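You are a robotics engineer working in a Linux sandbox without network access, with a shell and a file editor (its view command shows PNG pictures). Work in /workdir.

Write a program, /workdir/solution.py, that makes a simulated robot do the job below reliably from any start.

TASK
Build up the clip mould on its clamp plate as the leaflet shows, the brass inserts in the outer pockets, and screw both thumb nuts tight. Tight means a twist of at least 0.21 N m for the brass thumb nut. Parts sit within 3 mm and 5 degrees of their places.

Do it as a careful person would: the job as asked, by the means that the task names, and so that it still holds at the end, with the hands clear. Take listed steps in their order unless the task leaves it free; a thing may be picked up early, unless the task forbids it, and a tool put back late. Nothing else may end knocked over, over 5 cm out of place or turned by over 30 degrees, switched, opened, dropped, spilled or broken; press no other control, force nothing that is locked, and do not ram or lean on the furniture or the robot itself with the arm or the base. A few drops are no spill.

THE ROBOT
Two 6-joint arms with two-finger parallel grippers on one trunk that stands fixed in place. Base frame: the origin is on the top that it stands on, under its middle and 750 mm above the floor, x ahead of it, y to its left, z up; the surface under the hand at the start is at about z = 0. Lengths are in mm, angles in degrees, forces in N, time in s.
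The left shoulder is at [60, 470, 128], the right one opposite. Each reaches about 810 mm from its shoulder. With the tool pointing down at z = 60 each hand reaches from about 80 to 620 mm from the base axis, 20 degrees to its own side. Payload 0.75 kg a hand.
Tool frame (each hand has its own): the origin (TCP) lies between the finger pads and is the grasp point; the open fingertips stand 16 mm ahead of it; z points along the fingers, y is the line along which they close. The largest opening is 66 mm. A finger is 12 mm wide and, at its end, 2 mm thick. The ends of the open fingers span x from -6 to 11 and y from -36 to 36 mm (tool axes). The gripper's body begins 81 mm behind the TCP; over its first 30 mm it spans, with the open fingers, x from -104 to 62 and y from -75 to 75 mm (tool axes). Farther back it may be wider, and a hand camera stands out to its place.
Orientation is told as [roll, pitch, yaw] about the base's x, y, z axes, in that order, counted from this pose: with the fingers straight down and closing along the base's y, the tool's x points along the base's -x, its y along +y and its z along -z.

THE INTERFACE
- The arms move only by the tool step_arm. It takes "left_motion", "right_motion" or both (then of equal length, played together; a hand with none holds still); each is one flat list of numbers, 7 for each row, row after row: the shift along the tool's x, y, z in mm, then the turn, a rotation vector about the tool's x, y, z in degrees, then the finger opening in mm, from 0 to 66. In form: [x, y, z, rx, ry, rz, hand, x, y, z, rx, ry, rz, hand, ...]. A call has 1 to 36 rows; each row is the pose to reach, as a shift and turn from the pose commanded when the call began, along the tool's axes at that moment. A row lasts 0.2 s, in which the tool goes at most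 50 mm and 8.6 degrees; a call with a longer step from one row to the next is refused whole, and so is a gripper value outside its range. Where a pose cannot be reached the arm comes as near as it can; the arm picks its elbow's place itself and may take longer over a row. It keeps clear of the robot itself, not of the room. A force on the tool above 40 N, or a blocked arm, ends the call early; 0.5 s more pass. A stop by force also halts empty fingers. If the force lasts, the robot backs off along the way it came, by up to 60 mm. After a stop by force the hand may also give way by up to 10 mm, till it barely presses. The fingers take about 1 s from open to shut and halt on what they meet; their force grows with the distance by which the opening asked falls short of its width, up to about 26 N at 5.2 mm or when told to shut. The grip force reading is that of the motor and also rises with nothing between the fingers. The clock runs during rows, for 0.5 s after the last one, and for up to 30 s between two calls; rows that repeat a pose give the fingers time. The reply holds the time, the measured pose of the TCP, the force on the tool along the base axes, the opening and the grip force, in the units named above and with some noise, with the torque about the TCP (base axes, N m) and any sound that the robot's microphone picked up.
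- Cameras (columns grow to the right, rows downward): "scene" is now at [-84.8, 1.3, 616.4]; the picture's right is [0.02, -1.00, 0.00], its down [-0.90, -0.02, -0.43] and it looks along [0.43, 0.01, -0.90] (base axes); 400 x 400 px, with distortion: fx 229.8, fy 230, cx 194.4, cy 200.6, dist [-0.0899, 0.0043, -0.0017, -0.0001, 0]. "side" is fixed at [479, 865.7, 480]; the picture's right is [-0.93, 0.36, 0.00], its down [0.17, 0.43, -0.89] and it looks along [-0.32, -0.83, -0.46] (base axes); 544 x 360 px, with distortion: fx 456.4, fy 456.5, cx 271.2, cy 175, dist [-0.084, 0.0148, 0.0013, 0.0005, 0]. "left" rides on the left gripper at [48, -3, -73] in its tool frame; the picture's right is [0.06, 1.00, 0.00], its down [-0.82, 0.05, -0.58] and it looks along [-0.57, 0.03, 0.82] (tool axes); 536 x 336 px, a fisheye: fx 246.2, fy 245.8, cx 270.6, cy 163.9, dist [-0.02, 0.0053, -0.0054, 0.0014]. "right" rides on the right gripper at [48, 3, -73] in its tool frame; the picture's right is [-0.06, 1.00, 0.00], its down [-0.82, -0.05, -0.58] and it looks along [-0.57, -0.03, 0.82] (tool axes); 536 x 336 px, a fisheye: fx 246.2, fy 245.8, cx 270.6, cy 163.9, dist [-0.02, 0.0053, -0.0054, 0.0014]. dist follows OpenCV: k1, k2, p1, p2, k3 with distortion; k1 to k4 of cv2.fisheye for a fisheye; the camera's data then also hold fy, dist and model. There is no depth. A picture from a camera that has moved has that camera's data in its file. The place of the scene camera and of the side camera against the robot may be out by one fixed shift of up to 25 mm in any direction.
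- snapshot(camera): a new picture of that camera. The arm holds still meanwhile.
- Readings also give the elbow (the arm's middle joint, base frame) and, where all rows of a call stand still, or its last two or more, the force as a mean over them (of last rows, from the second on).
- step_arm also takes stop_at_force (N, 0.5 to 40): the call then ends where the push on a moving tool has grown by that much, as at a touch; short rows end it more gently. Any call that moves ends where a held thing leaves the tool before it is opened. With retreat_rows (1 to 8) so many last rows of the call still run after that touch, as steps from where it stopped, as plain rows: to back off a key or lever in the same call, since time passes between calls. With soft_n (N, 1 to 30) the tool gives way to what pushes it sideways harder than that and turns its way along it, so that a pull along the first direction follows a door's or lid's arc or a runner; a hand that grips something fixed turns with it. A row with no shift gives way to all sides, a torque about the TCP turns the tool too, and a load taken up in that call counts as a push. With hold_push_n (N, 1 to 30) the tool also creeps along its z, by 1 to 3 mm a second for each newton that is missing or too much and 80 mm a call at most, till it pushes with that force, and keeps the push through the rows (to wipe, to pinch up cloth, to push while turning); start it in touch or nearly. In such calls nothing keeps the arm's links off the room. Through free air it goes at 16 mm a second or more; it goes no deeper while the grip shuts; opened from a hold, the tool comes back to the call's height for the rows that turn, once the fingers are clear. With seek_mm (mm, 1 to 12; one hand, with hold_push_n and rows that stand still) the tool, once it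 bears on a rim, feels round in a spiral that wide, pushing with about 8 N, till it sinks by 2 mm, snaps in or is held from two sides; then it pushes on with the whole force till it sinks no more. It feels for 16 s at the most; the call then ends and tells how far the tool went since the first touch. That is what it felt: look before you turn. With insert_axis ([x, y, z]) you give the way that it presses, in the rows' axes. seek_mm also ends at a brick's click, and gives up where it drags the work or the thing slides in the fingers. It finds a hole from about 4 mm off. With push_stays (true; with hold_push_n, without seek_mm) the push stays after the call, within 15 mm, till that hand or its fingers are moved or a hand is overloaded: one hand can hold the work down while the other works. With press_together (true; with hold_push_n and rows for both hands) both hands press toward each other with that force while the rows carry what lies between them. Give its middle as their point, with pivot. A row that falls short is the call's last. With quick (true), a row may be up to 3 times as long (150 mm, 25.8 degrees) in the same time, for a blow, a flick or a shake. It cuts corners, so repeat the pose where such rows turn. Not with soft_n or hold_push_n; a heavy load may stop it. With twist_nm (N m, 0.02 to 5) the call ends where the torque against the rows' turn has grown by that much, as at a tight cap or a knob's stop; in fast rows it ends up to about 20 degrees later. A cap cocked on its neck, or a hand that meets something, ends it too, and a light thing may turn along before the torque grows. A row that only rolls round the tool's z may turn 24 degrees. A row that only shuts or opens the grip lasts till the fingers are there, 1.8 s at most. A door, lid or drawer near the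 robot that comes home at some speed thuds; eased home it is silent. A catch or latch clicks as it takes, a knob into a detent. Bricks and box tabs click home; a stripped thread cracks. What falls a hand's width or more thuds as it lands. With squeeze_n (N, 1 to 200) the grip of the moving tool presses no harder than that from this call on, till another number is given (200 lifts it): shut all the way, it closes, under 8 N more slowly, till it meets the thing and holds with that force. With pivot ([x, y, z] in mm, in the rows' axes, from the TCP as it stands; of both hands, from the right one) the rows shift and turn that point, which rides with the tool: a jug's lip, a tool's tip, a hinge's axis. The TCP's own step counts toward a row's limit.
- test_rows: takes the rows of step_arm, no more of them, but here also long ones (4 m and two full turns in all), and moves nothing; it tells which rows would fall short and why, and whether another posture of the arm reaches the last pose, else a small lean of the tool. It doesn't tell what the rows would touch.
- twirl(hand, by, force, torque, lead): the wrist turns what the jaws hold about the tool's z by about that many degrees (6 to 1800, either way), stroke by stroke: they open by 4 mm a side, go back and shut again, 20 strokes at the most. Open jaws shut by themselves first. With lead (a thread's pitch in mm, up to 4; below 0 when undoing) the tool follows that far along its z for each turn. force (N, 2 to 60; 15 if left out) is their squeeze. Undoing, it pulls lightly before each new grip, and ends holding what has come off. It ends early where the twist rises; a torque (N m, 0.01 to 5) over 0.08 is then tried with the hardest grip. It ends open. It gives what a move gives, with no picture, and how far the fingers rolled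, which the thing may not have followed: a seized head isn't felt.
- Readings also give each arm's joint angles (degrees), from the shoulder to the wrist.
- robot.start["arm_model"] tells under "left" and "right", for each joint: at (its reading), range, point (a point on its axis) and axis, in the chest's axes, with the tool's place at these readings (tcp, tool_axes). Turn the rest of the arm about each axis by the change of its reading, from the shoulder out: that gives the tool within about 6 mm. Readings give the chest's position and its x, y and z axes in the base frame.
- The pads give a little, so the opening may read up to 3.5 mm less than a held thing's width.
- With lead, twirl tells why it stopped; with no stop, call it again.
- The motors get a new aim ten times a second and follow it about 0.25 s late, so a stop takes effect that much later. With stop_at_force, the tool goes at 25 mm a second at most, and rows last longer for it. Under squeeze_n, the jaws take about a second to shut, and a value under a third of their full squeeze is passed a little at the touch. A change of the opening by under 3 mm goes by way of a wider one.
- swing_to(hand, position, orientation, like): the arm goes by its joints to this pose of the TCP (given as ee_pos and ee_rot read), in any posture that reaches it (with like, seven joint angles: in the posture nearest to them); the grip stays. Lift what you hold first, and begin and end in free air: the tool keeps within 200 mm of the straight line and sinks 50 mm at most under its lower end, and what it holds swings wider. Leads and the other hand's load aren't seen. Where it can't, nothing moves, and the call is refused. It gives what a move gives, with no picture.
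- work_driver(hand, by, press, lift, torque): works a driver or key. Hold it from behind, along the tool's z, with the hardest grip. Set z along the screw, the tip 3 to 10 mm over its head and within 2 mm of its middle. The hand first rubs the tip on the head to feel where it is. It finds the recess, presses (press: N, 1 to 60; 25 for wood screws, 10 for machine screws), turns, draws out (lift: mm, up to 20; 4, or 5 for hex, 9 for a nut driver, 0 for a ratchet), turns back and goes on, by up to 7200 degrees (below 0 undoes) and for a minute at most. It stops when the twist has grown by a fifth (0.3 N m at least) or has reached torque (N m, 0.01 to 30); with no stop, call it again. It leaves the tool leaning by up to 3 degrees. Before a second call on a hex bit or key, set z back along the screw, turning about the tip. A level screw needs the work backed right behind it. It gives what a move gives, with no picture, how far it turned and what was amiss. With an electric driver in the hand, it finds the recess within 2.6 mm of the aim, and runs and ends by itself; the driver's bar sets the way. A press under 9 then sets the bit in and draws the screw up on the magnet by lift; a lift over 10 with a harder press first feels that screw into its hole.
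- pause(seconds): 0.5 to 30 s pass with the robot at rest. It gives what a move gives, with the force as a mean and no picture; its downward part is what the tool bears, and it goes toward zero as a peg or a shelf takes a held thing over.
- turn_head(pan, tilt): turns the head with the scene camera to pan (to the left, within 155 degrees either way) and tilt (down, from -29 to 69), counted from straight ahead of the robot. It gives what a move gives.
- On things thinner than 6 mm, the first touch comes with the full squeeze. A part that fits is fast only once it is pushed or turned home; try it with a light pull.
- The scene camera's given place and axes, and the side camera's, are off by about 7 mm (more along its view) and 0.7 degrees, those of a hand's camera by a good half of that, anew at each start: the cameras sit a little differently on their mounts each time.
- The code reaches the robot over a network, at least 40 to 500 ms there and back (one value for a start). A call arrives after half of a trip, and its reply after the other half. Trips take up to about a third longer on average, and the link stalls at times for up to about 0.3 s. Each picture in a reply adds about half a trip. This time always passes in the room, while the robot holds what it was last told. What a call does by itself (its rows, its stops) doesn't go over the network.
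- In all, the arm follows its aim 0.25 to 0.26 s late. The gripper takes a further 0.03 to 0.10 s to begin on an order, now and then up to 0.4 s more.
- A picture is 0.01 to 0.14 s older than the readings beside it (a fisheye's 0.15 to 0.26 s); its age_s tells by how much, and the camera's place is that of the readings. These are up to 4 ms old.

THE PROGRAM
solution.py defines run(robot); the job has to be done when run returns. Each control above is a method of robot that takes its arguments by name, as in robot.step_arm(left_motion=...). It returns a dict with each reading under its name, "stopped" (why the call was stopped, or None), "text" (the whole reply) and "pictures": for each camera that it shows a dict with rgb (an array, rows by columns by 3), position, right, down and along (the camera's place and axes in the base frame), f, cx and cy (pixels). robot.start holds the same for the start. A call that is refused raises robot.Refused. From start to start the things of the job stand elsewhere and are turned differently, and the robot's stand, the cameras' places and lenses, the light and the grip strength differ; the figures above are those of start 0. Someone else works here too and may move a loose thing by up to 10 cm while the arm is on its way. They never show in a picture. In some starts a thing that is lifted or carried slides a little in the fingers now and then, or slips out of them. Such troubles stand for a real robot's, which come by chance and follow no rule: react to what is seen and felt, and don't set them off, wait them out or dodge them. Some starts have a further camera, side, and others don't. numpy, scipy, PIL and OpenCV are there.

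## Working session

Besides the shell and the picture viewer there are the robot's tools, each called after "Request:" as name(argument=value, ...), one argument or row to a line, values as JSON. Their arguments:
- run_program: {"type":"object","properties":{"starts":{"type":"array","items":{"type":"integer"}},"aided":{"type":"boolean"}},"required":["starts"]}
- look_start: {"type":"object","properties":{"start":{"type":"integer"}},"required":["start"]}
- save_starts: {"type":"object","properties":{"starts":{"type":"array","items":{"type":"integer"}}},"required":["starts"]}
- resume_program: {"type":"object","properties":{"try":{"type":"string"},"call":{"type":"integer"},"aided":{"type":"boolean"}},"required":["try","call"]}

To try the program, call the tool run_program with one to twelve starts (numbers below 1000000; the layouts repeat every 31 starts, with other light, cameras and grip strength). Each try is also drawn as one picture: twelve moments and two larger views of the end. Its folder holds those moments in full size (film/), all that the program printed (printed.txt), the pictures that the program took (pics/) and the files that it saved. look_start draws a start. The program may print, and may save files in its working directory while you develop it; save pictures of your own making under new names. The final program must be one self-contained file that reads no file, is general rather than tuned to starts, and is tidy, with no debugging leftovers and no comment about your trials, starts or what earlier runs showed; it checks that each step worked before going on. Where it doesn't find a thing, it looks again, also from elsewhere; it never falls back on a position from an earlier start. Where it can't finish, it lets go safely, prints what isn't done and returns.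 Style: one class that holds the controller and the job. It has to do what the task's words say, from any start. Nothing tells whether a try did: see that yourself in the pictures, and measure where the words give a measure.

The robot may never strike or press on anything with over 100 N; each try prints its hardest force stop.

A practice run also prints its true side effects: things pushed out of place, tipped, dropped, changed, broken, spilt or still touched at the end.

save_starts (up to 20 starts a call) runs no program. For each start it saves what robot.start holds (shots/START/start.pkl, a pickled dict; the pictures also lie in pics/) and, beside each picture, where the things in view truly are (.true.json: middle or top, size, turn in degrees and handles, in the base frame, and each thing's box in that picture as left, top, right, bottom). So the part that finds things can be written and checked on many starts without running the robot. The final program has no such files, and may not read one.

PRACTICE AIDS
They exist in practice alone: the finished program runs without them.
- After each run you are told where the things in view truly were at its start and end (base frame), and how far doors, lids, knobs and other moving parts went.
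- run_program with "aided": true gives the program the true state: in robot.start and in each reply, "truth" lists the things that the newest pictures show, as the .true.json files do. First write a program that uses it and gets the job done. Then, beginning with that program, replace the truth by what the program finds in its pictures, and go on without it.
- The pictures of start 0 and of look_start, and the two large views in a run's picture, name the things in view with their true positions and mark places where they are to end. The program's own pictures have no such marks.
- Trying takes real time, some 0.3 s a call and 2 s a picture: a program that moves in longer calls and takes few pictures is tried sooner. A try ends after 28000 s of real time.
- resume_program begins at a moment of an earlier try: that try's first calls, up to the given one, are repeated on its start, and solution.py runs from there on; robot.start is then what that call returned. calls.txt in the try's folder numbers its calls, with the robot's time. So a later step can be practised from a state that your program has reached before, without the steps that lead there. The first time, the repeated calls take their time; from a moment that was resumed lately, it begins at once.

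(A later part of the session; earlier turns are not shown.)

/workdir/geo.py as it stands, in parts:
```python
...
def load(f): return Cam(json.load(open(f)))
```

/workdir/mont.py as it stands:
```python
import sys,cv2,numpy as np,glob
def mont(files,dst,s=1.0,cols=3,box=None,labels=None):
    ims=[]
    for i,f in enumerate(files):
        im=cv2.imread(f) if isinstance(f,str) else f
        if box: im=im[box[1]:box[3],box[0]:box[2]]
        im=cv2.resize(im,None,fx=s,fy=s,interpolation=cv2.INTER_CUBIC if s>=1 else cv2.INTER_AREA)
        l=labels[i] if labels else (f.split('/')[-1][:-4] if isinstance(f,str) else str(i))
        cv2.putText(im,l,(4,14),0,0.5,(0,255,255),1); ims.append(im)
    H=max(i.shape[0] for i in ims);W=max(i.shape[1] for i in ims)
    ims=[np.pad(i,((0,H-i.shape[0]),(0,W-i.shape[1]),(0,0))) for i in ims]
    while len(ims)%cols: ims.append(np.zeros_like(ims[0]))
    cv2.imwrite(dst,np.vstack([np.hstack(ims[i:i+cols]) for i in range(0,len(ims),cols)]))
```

```bash
cd /workdir; cat > an3.py <<'E'
from dev import *
for S in (0,8):
    L=pickle.load(open(f'runs/007_start{S}/log.pkl','rb'))
    print('START',S)
    prev=None;cur=None;line_=''
    for tag,h,c,rep in L:
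        if h!='right': continue
        if tag.startswith('j'):
            j=int(tag[1]);st=float(tag.split()[1])
            if cur!=j:
                if line_: print(line_)
                line_=f'j{j}:';cur=j
            line_+=f' {st:+.1f}>{rep["q"][j]-prev["q"][j]:+.2f}({c[j]-rep["q"][j]:+.2f})'
        else:
            if line_: print(line_);line_=''
            print(tag,rep['q'],c-rep['q']);cur=None
        prev=rep
    print(line_)
E
python an3.py; cat dims.py dims2.py an1.py
```

```text
START 0
go [63.83 24.36 68.3   0.02 87.98 63.59] [ 0.13  0.19 -0.69  0.02 -0.14  0.32]
j0: +1.5>+1.51(+0.13) +0.3>+0.28(+0.15) +0.3>+0.32(+0.13) +0.1>+0.07(+0.15) +0.1>+0.18(+0.07) +0.1>+0.05(+0.13) +0.1>+0.10(+0.13) +0.6>+0.56(+0.17) -2.4>-1.90(-0.33) -0.1>-0.15(-0.28) -0.1>-0.06(-0.33) -0.1>-0.14(-0.29) -0.1>-0.12(-0.26) -0.3>-0.29(-0.27) -0.3>-0.30(-0.27) +0.0>-0.00(-0.26) +0.0>-0.01(-0.25)
j1: -3.5>-1.51(-1.96) -0.3>-0.30(-1.96) -0.3>-0.21(-2.05) -0.1>-0.29(-1.86) -0.1>-0.03(-1.92) -0.1>-0.03(-1.99) -0.1>-0.08(-2.01) -0.6>-0.56(-2.05) +4.4>+1.81(+0.55) +0.1>+0.17(+0.48) +0.1>+0.40(+0.18) +0.1>+0.01(+0.27) +0.1>+0.02(+0.35) +0.3>+0.28(+0.37) +0.3>+0.04(+0.63) +0.0>+0.03(+0.60) +0.0>+0.01(+0.59)
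j2: -2.5>-2.09(-0.92) -0.3>-0.46(-0.76) -0.3>-0.59(-0.47) -0.1>-0.06(-0.50) -0.1>-0.33(-0.27) -0.1>-0.05(-0.32) -0.1>-0.10(-0.32) -0.6>-0.35(-0.57) +3.4>+2.50(+0.33) +0.1>+0.38(+0.05) +0.1>+0.04(+0.10) +0.1>+0.05(+0.15) +0.1>+0.46(-0.21) +0.3>+0.15(-0.06) +0.3>+0.55(-0.31) +0.0>+0.01(-0.32) +0.0>+0.00(-0.33)
j3: +2.0>+1.70(+0.35) +0.3>+0.33(+0.32) +0.3>+0.55(+0.07) +0.1>+0.00(+0.17) +0.1>-0.00(+0.27) +0.1>+0.00(+0.37) +0.1>+0.32(+0.15) +0.6>+0.61(+0.14) -2.9>-2.71(-0.05) -0.1>+0.01(-0.16) -0.1>-0.02(-0.24) -0.1>-0.00(-0.34) -0.1>-0.56(+0.12) -0.3>-0.00(-0.18) -0.3>-0.25(-0.22) +0.0>-0.00(-0.22) +0.0>-0.00(-0.22)
j4: +2.0>+2.10(-0.02) +0.3>+0.45(-0.17) +0.3>+0.01(+0.12) +0.1>-0.03(+0.25) +0.1>+0.07(+0.27) +0.1>+0.26(+0.11) +0.1>+0.03(+0.18) +0.6>+0.63(+0.15) -2.9>-2.30(-0.45) -0.1>-0.19(-0.36) -0.1>+0.01(-0.47) -0.1>+0.00(-0.57) -0.1>-0.00(-0.67) -0.3>-0.35(-0.62) -0.3>-0.35(-0.57) +0.0>-0.03(-0.55) +0.0>-0.01(-0.54)
j5: +2.0>+1.41(+0.41) +0.3>+0.51(+0.19) +0.3>+0.30(+0.19) +0.1>+0.07(+0.22) +0.1>+0.00(+0.32) +0.1>+0.19(+0.23) +0.1>+0.00(+0.33) +0.6>+0.93(+0.00) -2.9>-2.69(-0.20) -0.1>-0.00(-0.30) -0.1>+0.00(-0.40) -0.1>-0.00(-0.50) -0.1>-0.23(-0.37) -0.3>-0.40(-0.28) -0.3>-0.37(-0.20) +0.0>+0.00(-0.20) +0.0>-0.00(-0.20)
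go [ 41.83 -12.37 130.08   0.19  63.58  41.7 ] [-0.01 -1.38  0.16 -0.15 -0.05  0.06]
j0: +1.5>+1.29(+0.19) +0.3>+0.17(+0.33) +0.3>+0.41(+0.22) +0.1>+0.05(+0.26) +0.1>+0.08(+0.28) +0.1>+0.18(+0.20) +0.1>+0.00(+0.30) +0.6>+0.66(+0.24) -2.4>-1.88(-0.28) -0.1>-0.16(-0.22) -0.1>-0.16(-0.16) -0.1>-0.02(-0.25) -0.1>-0.28(-0.07) -0.3>-0.35(-0.02) -0.3>-0.33(+0.01) +0.0>-0.01(+0.02) +0.0>-0.03(+0.05)
j1: -3.5>-2.96(-1.00) -0.3>-0.47(-0.83) -0.3>-0.10(-1.03) -0.1>-0.25(-0.88) -0.1>-0.18(-0.80) -0.1>-0.07(-0.83) -0.1>-0.07(-0.87) -0.6>-0.52(-0.95) +4.4>+2.66(+0.79) +0.1>+0.08(+0.81) +0.1>+0.06(+0.85) +0.1>+0.17(+0.78) +0.1>-0.00(+0.88) +0.3>+0.02(+1.16) +0.3>+0.72(+0.74) +0.0>+0.00(+0.74) +0.0>+0.00(+0.74)
j2: -2.5>-2.08(-0.68) -0.3>-0.28(-0.70) -0.3>-0.17(-0.83) -0.1>-0.19(-0.74) -0.1>-0.11(-0.73) -0.1>-0.16(-0.67) -0.1>-0.03(-0.73) -0.6>-0.45(-0.88) +3.4>+2.19(+0.33) +0.1>+0.22(+0.22) +0.1>+0.15(+0.17) +0.1>+0.03(+0.24) +0.1>+0.07(+0.27) +0.3>+0.55(+0.02) +0.3>+0.29(+0.03) +0.0>+0.05(-0.02) +0.0>+0.03(-0.05)
j3: +2.0>+1.86(-0.12) +0.3>-0.03(+0.21) +0.3>+0.29(+0.22) +0.1>+0.30(+0.02) +0.1>+0.00(+0.11) +0.1>+0.01(+0.20) +0.1>+0.27(+0.03) +0.6>+0.52(+0.11) -2.9>-2.49(-0.30) -0.1>-0.02(-0.38) -0.1>-0.28(-0.20) -0.1>-0.02(-0.28) -0.1>-0.00(-0.38) -0.3>-0.41(-0.27) -0.3>-0.22(-0.35) +0.0>+0.01(-0.36) +0.0>+0.01(-0.37)
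j4: +2.0>+1.82(-0.06) +0.3>+0.11(+0.13) +0.3>+0.48(-0.05) +0.1>+0.02(+0.03) +0.1>+0.01(+0.12) +0.1>+0.40(-0.17) +0.1>+0.05(-0.12) +0.6>+0.23(+0.24) -2.9>-2.39(-0.27) -0.1>-0.08(-0.28) -0.1>+0.00(-0.38) -0.1>-0.01(-0.48) -0.1>-0.02(-0.56) -0.3>-0.49(-0.37) -0.3>-0.02(-0.64) +0.0>-0.01(-0.64) +0.0>-0.05(-0.58)
j5: +2.0>+2.09(+0.26) +0.3>+0.30(+0.26) +0.3>-0.00(+0.56) +0.1>+0.30(+0.36) +0.1>+0.00(+0.46) +0.1>-0.00(+0.56) +0.1>+0.20(+0.46) +0.6>+1.00(+0.05) -2.9>-2.90(+0.05) -0.1>+0.00(-0.05) -0.1>+0.02(-0.17) -0.1>-0.10(-0.17) -0.1>+0.00(-0.27) -0.3>-0.30(-0.27) -0.3>-0.32(-0.24) +0.0>+0.00(-0.24) +0.0>+0.00(-0.24)
START 8
go [63.92 24.5  67.98 -0.17 87.89 63.9 ] [ 0.04  0.05 -0.35  0.22 -0.06  0.02]
j0: +1.5>+1.45(+0.09) +0.3>+0.23(+0.16) +0.3>+0.34(+0.11) +0.1>+0.18(+0.03) +0.1>+0.05(+0.09) +0.1>+0.05(+0.13) +0.1>+0.16(+0.08) +0.6>+0.60(+0.08) -2.4>-1.94(-0.38) -0.1>-0.18(-0.31) -0.1>-0.04(-0.36) -0.1>-0.16(-0.31) -0.1>-0.04(-0.36) -0.3>-0.36(-0.31) -0.3>-0.33(-0.27) +0.0>-0.01(-0.27) +0.0>-0.01(-0.25)
j1: -3.5>-1.88(-1.67) -0.3>-0.27(-1.71) -0.3>-0.74(-1.26) -0.1>-0.03(-1.34) -0.1>-0.05(-1.39) -0.1>-0.02(-1.47) -0.1>-0.02(-1.55) -0.6>-0.31(-1.84) +4.4>+1.59(+0.97) +0.1>+0.18(+0.89) +0.1>+0.02(+0.97) +0.1>+0.77(+0.30) +0.1>+0.03(+0.37) +0.3>-0.00(+0.67) +0.3>+0.61(+0.36) +0.0>+0.03(+0.33) +0.0>+0.01(+0.33)
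j2: -2.5>-2.25(-0.54) -0.3>-0.49(-0.35) -0.3>-0.57(-0.08) -0.1>-0.04(-0.13) -0.1>-0.01(-0.22) -0.1>-0.06(-0.26) -0.1>-0.19(-0.17) -0.6>-0.07(-0.70) +3.4>+2.98(-0.28) +0.1>+0.18(-0.37) +0.1>+0.23(-0.50) +0.1>+0.06(-0.46) +0.1>+0.02(-0.38) +0.3>-0.02(-0.06) +0.3>+0.11(+0.13) +0.0>+0.08(+0.06) +0.0>+0.02(+0.04)
j3: +2.0>+1.96(+0.17) +0.3>+0.09(+0.37) +0.3>+0.36(+0.32) +0.1>-0.00(+0.42) +0.1>+0.00(+0.52) +0.1>+0.37(+0.25) +0.1>-0.00(+0.35) +0.6>+0.62(+0.33) -2.9>-2.62(+0.05) -0.1>-0.01(-0.03) -0.1>+0.00(-0.13) -0.1>+0.02(-0.26) -0.1>-0.57(+0.22) -0.3>-0.00(-0.08) -0.3>-0.29(-0.09) +0.0>-0.00(-0.09) +0.0>-0.00(-0.08)
j4: +2.0>+2.21(-0.28) +0.3>+0.00(+0.02) +0.3>+0.35(-0.03) +0.1>+0.01(+0.06) +0.1>+0.12(+0.04) +0.1>-0.02(+0.16) +0.1>+0.01(+0.26) +0.6>+0.60(+0.26) -2.9>-2.01(-0.63) -0.1>-0.03(-0.70) -0.1>-0.48(-0.32) -0.1>-0.06(-0.35) -0.1>-0.06(-0.39) -0.3>-0.41(-0.28) -0.3>-0.01(-0.57) +0.0>-0.00(-0.56) +0.0>+0.02(-0.59)
j5: +2.0>+1.73(+0.11) +0.3>-0.00(+0.41) +0.3>+0.48(+0.23) +0.1>+0.20(+0.13) +0.1>+0.02(+0.21) +0.1>+0.00(+0.31) +0.1>+0.37(+0.04) +0.6>+0.30(+0.34) -2.9>-2.27(-0.29) -0.1>+0.00(-0.40) -0.1>-0.00(-0.50) -0.1>-0.40(-0.19) -0.1>-0.00(-0.29) -0.3>-0.30(-0.29) -0.3>-0.23(-0.36) +0.0>+0.00(-0.36) +0.0>+0.00(-0.36)
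go [ 42.3  -12.89 130.26   0.    63.68  42.28] [-0.49 -0.84 -0.03  0.03 -0.15 -0.54]
j0: +1.5>+1.07(-0.07) +0.3>+0.24(-0.00) +0.3>+0.18(+0.12) +0.1>+0.05(+0.16) +0.1>+0.05(+0.21) +0.1>+0.01(+0.30) +0.1>+0.28(+0.13) +0.6>+0.61(+0.11) -2.4>-1.93(-0.36) -0.1>-0.21(-0.25) -0.1>-0.00(-0.34) -0.1>-0.06(-0.39) -0.1>-0.02(-0.47) -0.3>-0.78(+0.01) -0.3>+0.01(-0.30) +0.0>+0.01(-0.32) +0.0>-0.00(-0.32)
j1: -3.5>-3.29(-0.55) -0.3>-0.30(-0.55) -0.3>-0.30(-0.56) -0.1>-0.01(-0.65) -0.1>-0.01(-0.74) -0.1>-0.07(-0.76) -0.1>-0.32(-0.54) -0.6>-0.70(-0.44) +4.4>+2.63(+1.33) +0.1>+0.06(+1.37) +0.1>+0.26(+1.20) +0.1>+0.24(+1.06) +0.1>+0.03(+1.14) +0.3>+0.38(+1.06) +0.3>+0.30(+1.06) +0.0>+0.01(+1.05) +0.0>-0.01(+1.06)
j2: -2.5>-1.93(-0.86) -0.3>-0.30(-0.86) -0.3>-0.42(-0.74) -0.1>-0.26(-0.58) -0.1>-0.02(-0.66) -0.1>-0.22(-0.54) -0.1>-0.19(-0.45) -0.6>-0.31(-0.73) +3.4>+2.46(+0.20) +0.1>+0.30(+0.00) +0.1>+0.03(+0.07) +0.1>+0.05(+0.13) +0.1>+0.19(+0.03) +0.3>+0.28(+0.06) +0.3>+0.12(+0.24) +0.0>+0.01(+0.23) +0.0>+0.03(+0.21)
j3: +2.0>+1.91(+0.02) +0.3>+0.35(-0.03) +0.3>+0.35(-0.07) +0.1>+0.01(+0.02) +0.1>-0.00(+0.12) +0.1>+0.37(-0.15) +0.1>-0.00(-0.05) +0.6>+0.28(+0.26) -2.9>-2.26(-0.37) -0.1>-0.02(-0.45) -0.1>-0.01(-0.55) -0.1>-0.20(-0.45) -0.1>-0.27(-0.28) -0.3>-0.23(-0.35) -0.3>-0.26(-0.39) +0.0>-0.02(-0.38) +0.0>-0.00(-0.38)
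j4: +2.0>+1.88(-0.12) +0.3>+0.01(+0.16) +0.3>+0.42(+0.04) +0.1>+0.03(+0.11) +0.1>+0.01(+0.20) +0.1>+0.37(-0.07) +0.1>+0.08(-0.05) +0.6>+0.39(+0.16) -2.9>-2.27(-0.47) -0.1>-0.02(-0.55) -0.1>-0.21(-0.44) -0.1>-0.01(-0.53) -0.1>-0.06(-0.57) -0.3>-0.29(-0.58) -0.3>-0.40(-0.48) +0.0>-0.01(-0.47) +0.0>-0.02(-0.45)
j5: +2.0>+2.00(+0.35) +0.3>-0.00(+0.65) +0.3>+0.40(+0.55) +0.1>+0.20(+0.45) +0.1>-0.01(+0.56) +0.1>+0.02(+0.64) +0.1>+0.10(+0.64) +0.6>+0.60(+0.64) -2.9>-2.50(+0.24) -0.1>+0.00(+0.14) -0.1>-0.00(+0.04) -0.1>+0.00(-0.06) -0.1>-0.30(+0.14) -0.3>-0.08(-0.08) -0.3>-0.32(-0.06) +0.0>-0.00(-0.06) +0.0>+0.00(-0.06)
from dev import *
d=pickle.load(open('shots/0/start.pkl','rb'));CAL={h:calib(d,h) for h in ('left','right')}
def V(n,op=65.9,run='005_start0'):
    f=glob.glob(f'runs/{run}/pics/{n:03d}_*.png')[0];h=f.split('_')[-1][:-4]
    v=make_view(pic(f));mask_fingers(v,CAL[h][1],op);v.W=v.T@inverse(CAL[h][0])@CAL[h][1];return v
def base(q):
    L,W,H,sx,sy,sr,sz,dx,dy,dr,dz,gx,gy,gr,gz,tx,tr,tz,ur,uz=q
    it=block(L,W,0,H,step=4)
    for a in (-1,1):
        for b in (-1,1):
            it+=post(a*sx,b*sy,sr,H,sz,-1,side=0,foot=.5)+post(a*dx,b*dy,dr,H,dz,0,foot=.3)
        it+=post(a*gx,a*gy,gr,H,gz,0,foot=.3)+post(a*tx,0,tr,H,tz,top=0.,foot=.3)+post(a*tx,0,ur,tz,uz)
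    return model(it)
if __name__=='__main__':
    q=[218,91,12,97,34.5,5,15,66.5,19,3,18.5,29.5,19,4,28,66,6,85,5,110]
    data=[]
    for n in (4,8,11,15,18,22,157,161,164):
        v=V(n);C=inverse(v.W)
        best=None
        for ty in (-3,0,3):
          for tx in (-2,2):
            c=v.W.copy();c[:3,:3]=pose(turn=(tx,ty,0))[:3,:3]@c[:3,:3]
            r=locate(v,base(q),inverse(c)@upright(283,-5,0,90),(18,18,6),(10,10,10,3,3,3))
            if best is None or r.share>best.share: best=r
        r=best;print(n,twist(v.W@r.T@upright(0,0,0,-90)),r.share,r.rms);data.append([v,r.T])
    q=refine(base,q,data,[3]*15+[.01,2,10,2,3],names='L W H sx sy sr sz dx dy dr dz gx gy gr gz tx tr tz ur uz')
    mont([draw(v,[(base(q),T,())],2,(100,0,440,230)) for v,T in data],'v/a.png',.9,3)
from dims import *
def core(q):
    L,W,H,tx,tr,ry,rr,p1,p2,pw,pl,pz,hr=q
    it=block(L,W,0,H,1,foot=.3,step=3)
    for a in (-1,1):
        it+=circle(a*tx,0,H,tr,-1)+circle(0,a*ry,H,rr,-1)
        for p in (p1,p2): it+=frame(a*p,0,H,pw,pl,-1)+circle(a*p,0,pz,hr,-1)
    return model(it)
def cover(q):
    L,W,H,tx,tr,cr=q
    return model(block(L,W,0,H,1,foot=.3,step=3)+circle(tx,0,H,tr,-1)+circle(-tx,0,H,tr,-1)+circle(0,0,H,cr,-1))
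def ejector(q):
    L,W,H,gx,gy,gr,ry,rr,rz,p1,p2,pr,pz=q
    it=block(L,W,0,H,0,foot=.5)
    for a in (-1,1):
        it+=circle(a*gx,a*gy,H,gr,-1)+post(0,a*ry,rr,H,rz,foot=.3)
        for p in (p1,p2): it+=post(a*p,0,pr,H,pz,foot=.3)
    return model(it)
def spacer(q):
    L,W,H,r,dy,dr=q
    return model(block(L,W,0,H,0,foot=.7)+circle(0,0,H,r,-1)+circle(0,dy,H,dr,-1)+circle(0,-dy,H,dr,-1))
def insert(q):
    L,W,H,r=q
    return model(block(L,W,0,H,0,foot=.7,step=1.5)+circle(0,0,H,r,-1))
def tube(q):
    R,r,H,lo=q
    return model(post(0,0,R,lo,H,0,foot=.5,side=1)+circle(0,0,H,r,-1))
def bush(q):
    R,r,H,lo,sr,R2=q
    return model(post(0,0,R,lo,H-1.5,0,top=0,foot=.7,side=1)+circle(0,0,H,R2)+circle(0,0,H,r,-1)+post(0,0,sr,0,lo,top=0,foot=.7,side=1))
J={'core':(core,[160,56,18,66,6.3,22,3.8,17,42,21,35,10,2.6],[.01,1,.01]+[2]*10,'L W H tx tr ry rr p1 p2 pw pl pz hr',(368,326,0,-86),(58,61,65,68,72,75)),
'cover':(cover,[160,56,22,66,5.5,5.5],[.01,1,.01,2,2,2],'L W H tx tr cr',(402,-75,0,-166),(133,137,140,144,4,8)),
'ejector':(ejector,[100,56,8,29,19,4.7,22,3,58,17,42,2,58],[.01,1,2,2,2,2,2,2,3,2,2,2,3],'L W H gx gy gr ry rr rz p1 p2 pr pz',(129,45,0,103),(25,29,32,36)),
'spacer':(spacer,[26,56,34,6.6,19,3.5],[1,.01,1,1,1,1],'L W H r dy dr',(246,312,0,83),(39,43,46)),
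'insert':(insert,[20,34,16,2.6],[1,.01,1,1],'L W H r',(290,-225,0,-70),(82,86,89)),
'spring':(tube,[7,3.8,23,0],[1,1,.01,.01],'R r H lo',(374,81,0,0),(50,53)),
'nut':(tube,[15,5,17,5],[.01,1,.01,3],'R r H lo',(344,-357,0,0),(101,105)),
'ring':(tube,[24,12.6,10,0],[.01,1,1,.01],'R r H lo',(450,-414,0,0),(111,114)),
'washer':(tube,[13,5.5,5,0],[.01,1,1,.01],'R r H lo',(442,-217,13,0),(120,124,127)),
'bush':(bush,[12,2.3,24.5,10,5,11],[.01,1,.01,3,2,2],'R r H lo sr R2',(108,-202,0,0),(149,153))}
ims=[]
for name,(b,q,sig,names,w,ns) in J.items():
    data=[]
    for n in ns:
        v=V(n);best=None
        for ty in (-3,0,2):
            c=v.W.copy();c[:3,:3]=pose(turn=(0,ty,0))[:3,:3]@c[:3,:3]
            r=locate(v,b(q),inverse(c)@upright(*w),(14,14,6),(10,10,10,3,3,3))
            if best is None or r.share>best.share: best=r
        r=best;E=v.W@r.T@inverse(upright(*w));print('   ',name,n,(v.W@r.T)[:3,3]-w[:3],twist(E)[3:],round(r.share,2),round(r.rms,2),np.sqrt(np.diag(r.cov)));data.append([v,r.T])
    q=refine(b,q,data,sig,names=names)
    for v,T in data[:3]:
        im=draw(v,[(b(q),T,())],4,'auto');s=300/max(im.shape[:2]);ims.append(cv2.resize(im,None,fx=s,fy=s,interpolation=cv2.INTER_AREA))
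mont(ims,'v/a.png',1,6)
from dims import *
import sys
BQ=[214,90.5,14,96,34,5.1,16,66,19,3,20,29,19,4,29,66,5.8,86,4.7,110]
def find_base(v,W,guess,span=35):
    best=None
    for ty in (-3,0,3):
        for tx in (-3,0,3):
            c=W.copy();c[:3,:3]=pose(turn=(tx,ty,0))[:3,:3]@c[:3,:3]
            r=locate(v,base(BQ),inverse(c)@guess,(span,span,8),(10,10,10,3,3,3),yaws=(-3,0,3),keep=1)
            if best is None or r.share>best.share: best=r
    return best
if __name__=='__main__':
  for run in sys.argv[1:]:
    L=pickle.load(open(f'runs/{run}/log.pkl','rb'));h='right'
    C,M=calib(L[0][1],h);cmd=np.eye(4);T=None
    for t,r in L[3:]:
        if t!='snap':
            x=r['rows'][-1];cmd=cmd@pose(x[:3],x[3:]);last=r;continue
        v=make_view(r['pictures'][h]);mask_fingers(v,M,66);read=v.T@inverse(C)
        if T is None:
            f=find_base(v,read@M,upright(270,0,0,90));T0=M@f.T;read0=read;print(twist(read@T0@upright(0,0,0,-90)),f.share)
        else: f=fit(v,base(BQ),inverse(M)@inverse(read)@prev@M@T,(5,5,5,2,2,2))
        T=f.T;prev=read
        true=twist(T0@inverse(M@T));rd=twist(inverse(read0)@read)
        print('c',twist(cmd).round(1),'r',rd.round(2),'t-r',(true-rd).round(2),np.array(last['right_force']).round(0))
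```

```bash
cd /workdir; cat mont.py up.py; ls runs/005_start0/pics | grep png | tr '\n' ' '; python - <<'E'
import cv2,glob
from mont import mont
ims=[]
for n in (8,11,15,18):
    f=glob.glob(f'runs/005_start0/pics/{n:03d}_*.png')[0]
    ims.append(cv2.resize(cv2.imread(f)[0:240,90:450],None,fx=2.2,fy=2.2,interpolation=cv2.INTER_CUBIC))
mont(ims,'v/a.png',1,2)
E
```

```text
import sys,cv2,numpy as np,glob
def mont(files,dst,s=1.0,cols=3,box=None,labels=None):
    ims=[]
    for i,f in enumerate(files):
        im=cv2.imread(f) if isinstance(f,str) else f
        if box: im=im[box[1]:box[3],box[0]:box[2]]
        im=cv2.resize(im,None,fx=s,fy=s,interpolation=cv2.INTER_CUBIC if s>=1 else cv2.INTER_AREA)
        l=labels[i] if labels else (f.split('/')[-1][:-4] if isinstance(f,str) else str(i))
        cv2.putText(im,l,(4,14),0,0.5,(0,255,255),1); ims.append(im)
    H=max(i.shape[0] for i in ims);W=max(i.shape[1] for i in ims)
    ims=[np.pad(i,((0,H-i.shape[0]),(0,W-i.shape[1]),(0,0))) for i in ims]
    while len(ims)%cols: ims.append(np.zeros_like(ims[0]))
    cv2.imwrite(dst,np.vstack([np.hstack(ims[i:i+cols]) for i in range(0,len(ims),cols)]))
import sys,cv2
def up(src,dst,s=3,box=None):
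    im=cv2.imread(src)
    if box: im=im[box[1]:box[3],box[0]:box[2]]
    cv2.imwrite(dst,cv2.resize(im,None,fx=s,fy=s,interpolation=cv2.INTER_CUBIC))
if __name__=='__main__':
    a=sys.argv
    up(a[1],a[2],float(a[3]),[int(x) for x in a[4:8]] if len(a)>4 else None)
000_left.png 000_right.png 000_scene.png 000_side.png 004_left.png 008_left.png 011_left.png 015_left.png 018_left.png 022_left.png 025_left.png 029_left.png 032_left.png 036_left.png 039_left.png 043_left.png 046_left.png 050_left.png 053_left.png 058_left.png 061_left.png 065_left.png 068_left.png 072_left.png 075_left.png 082_right.png 086_right.png 089_right.png 095_right.png 101_right.png 105_right.png 111_right.png 114_right.png 120_right.png 124_right.png 127_right.png 133_right.png 137_right.png 140_right.png 144_right.png 149_right.png 153_right.png 157_right.png 161_right.png 164_right.png 166_right.png 169_right.png 171_right.png 173_right.png 
```

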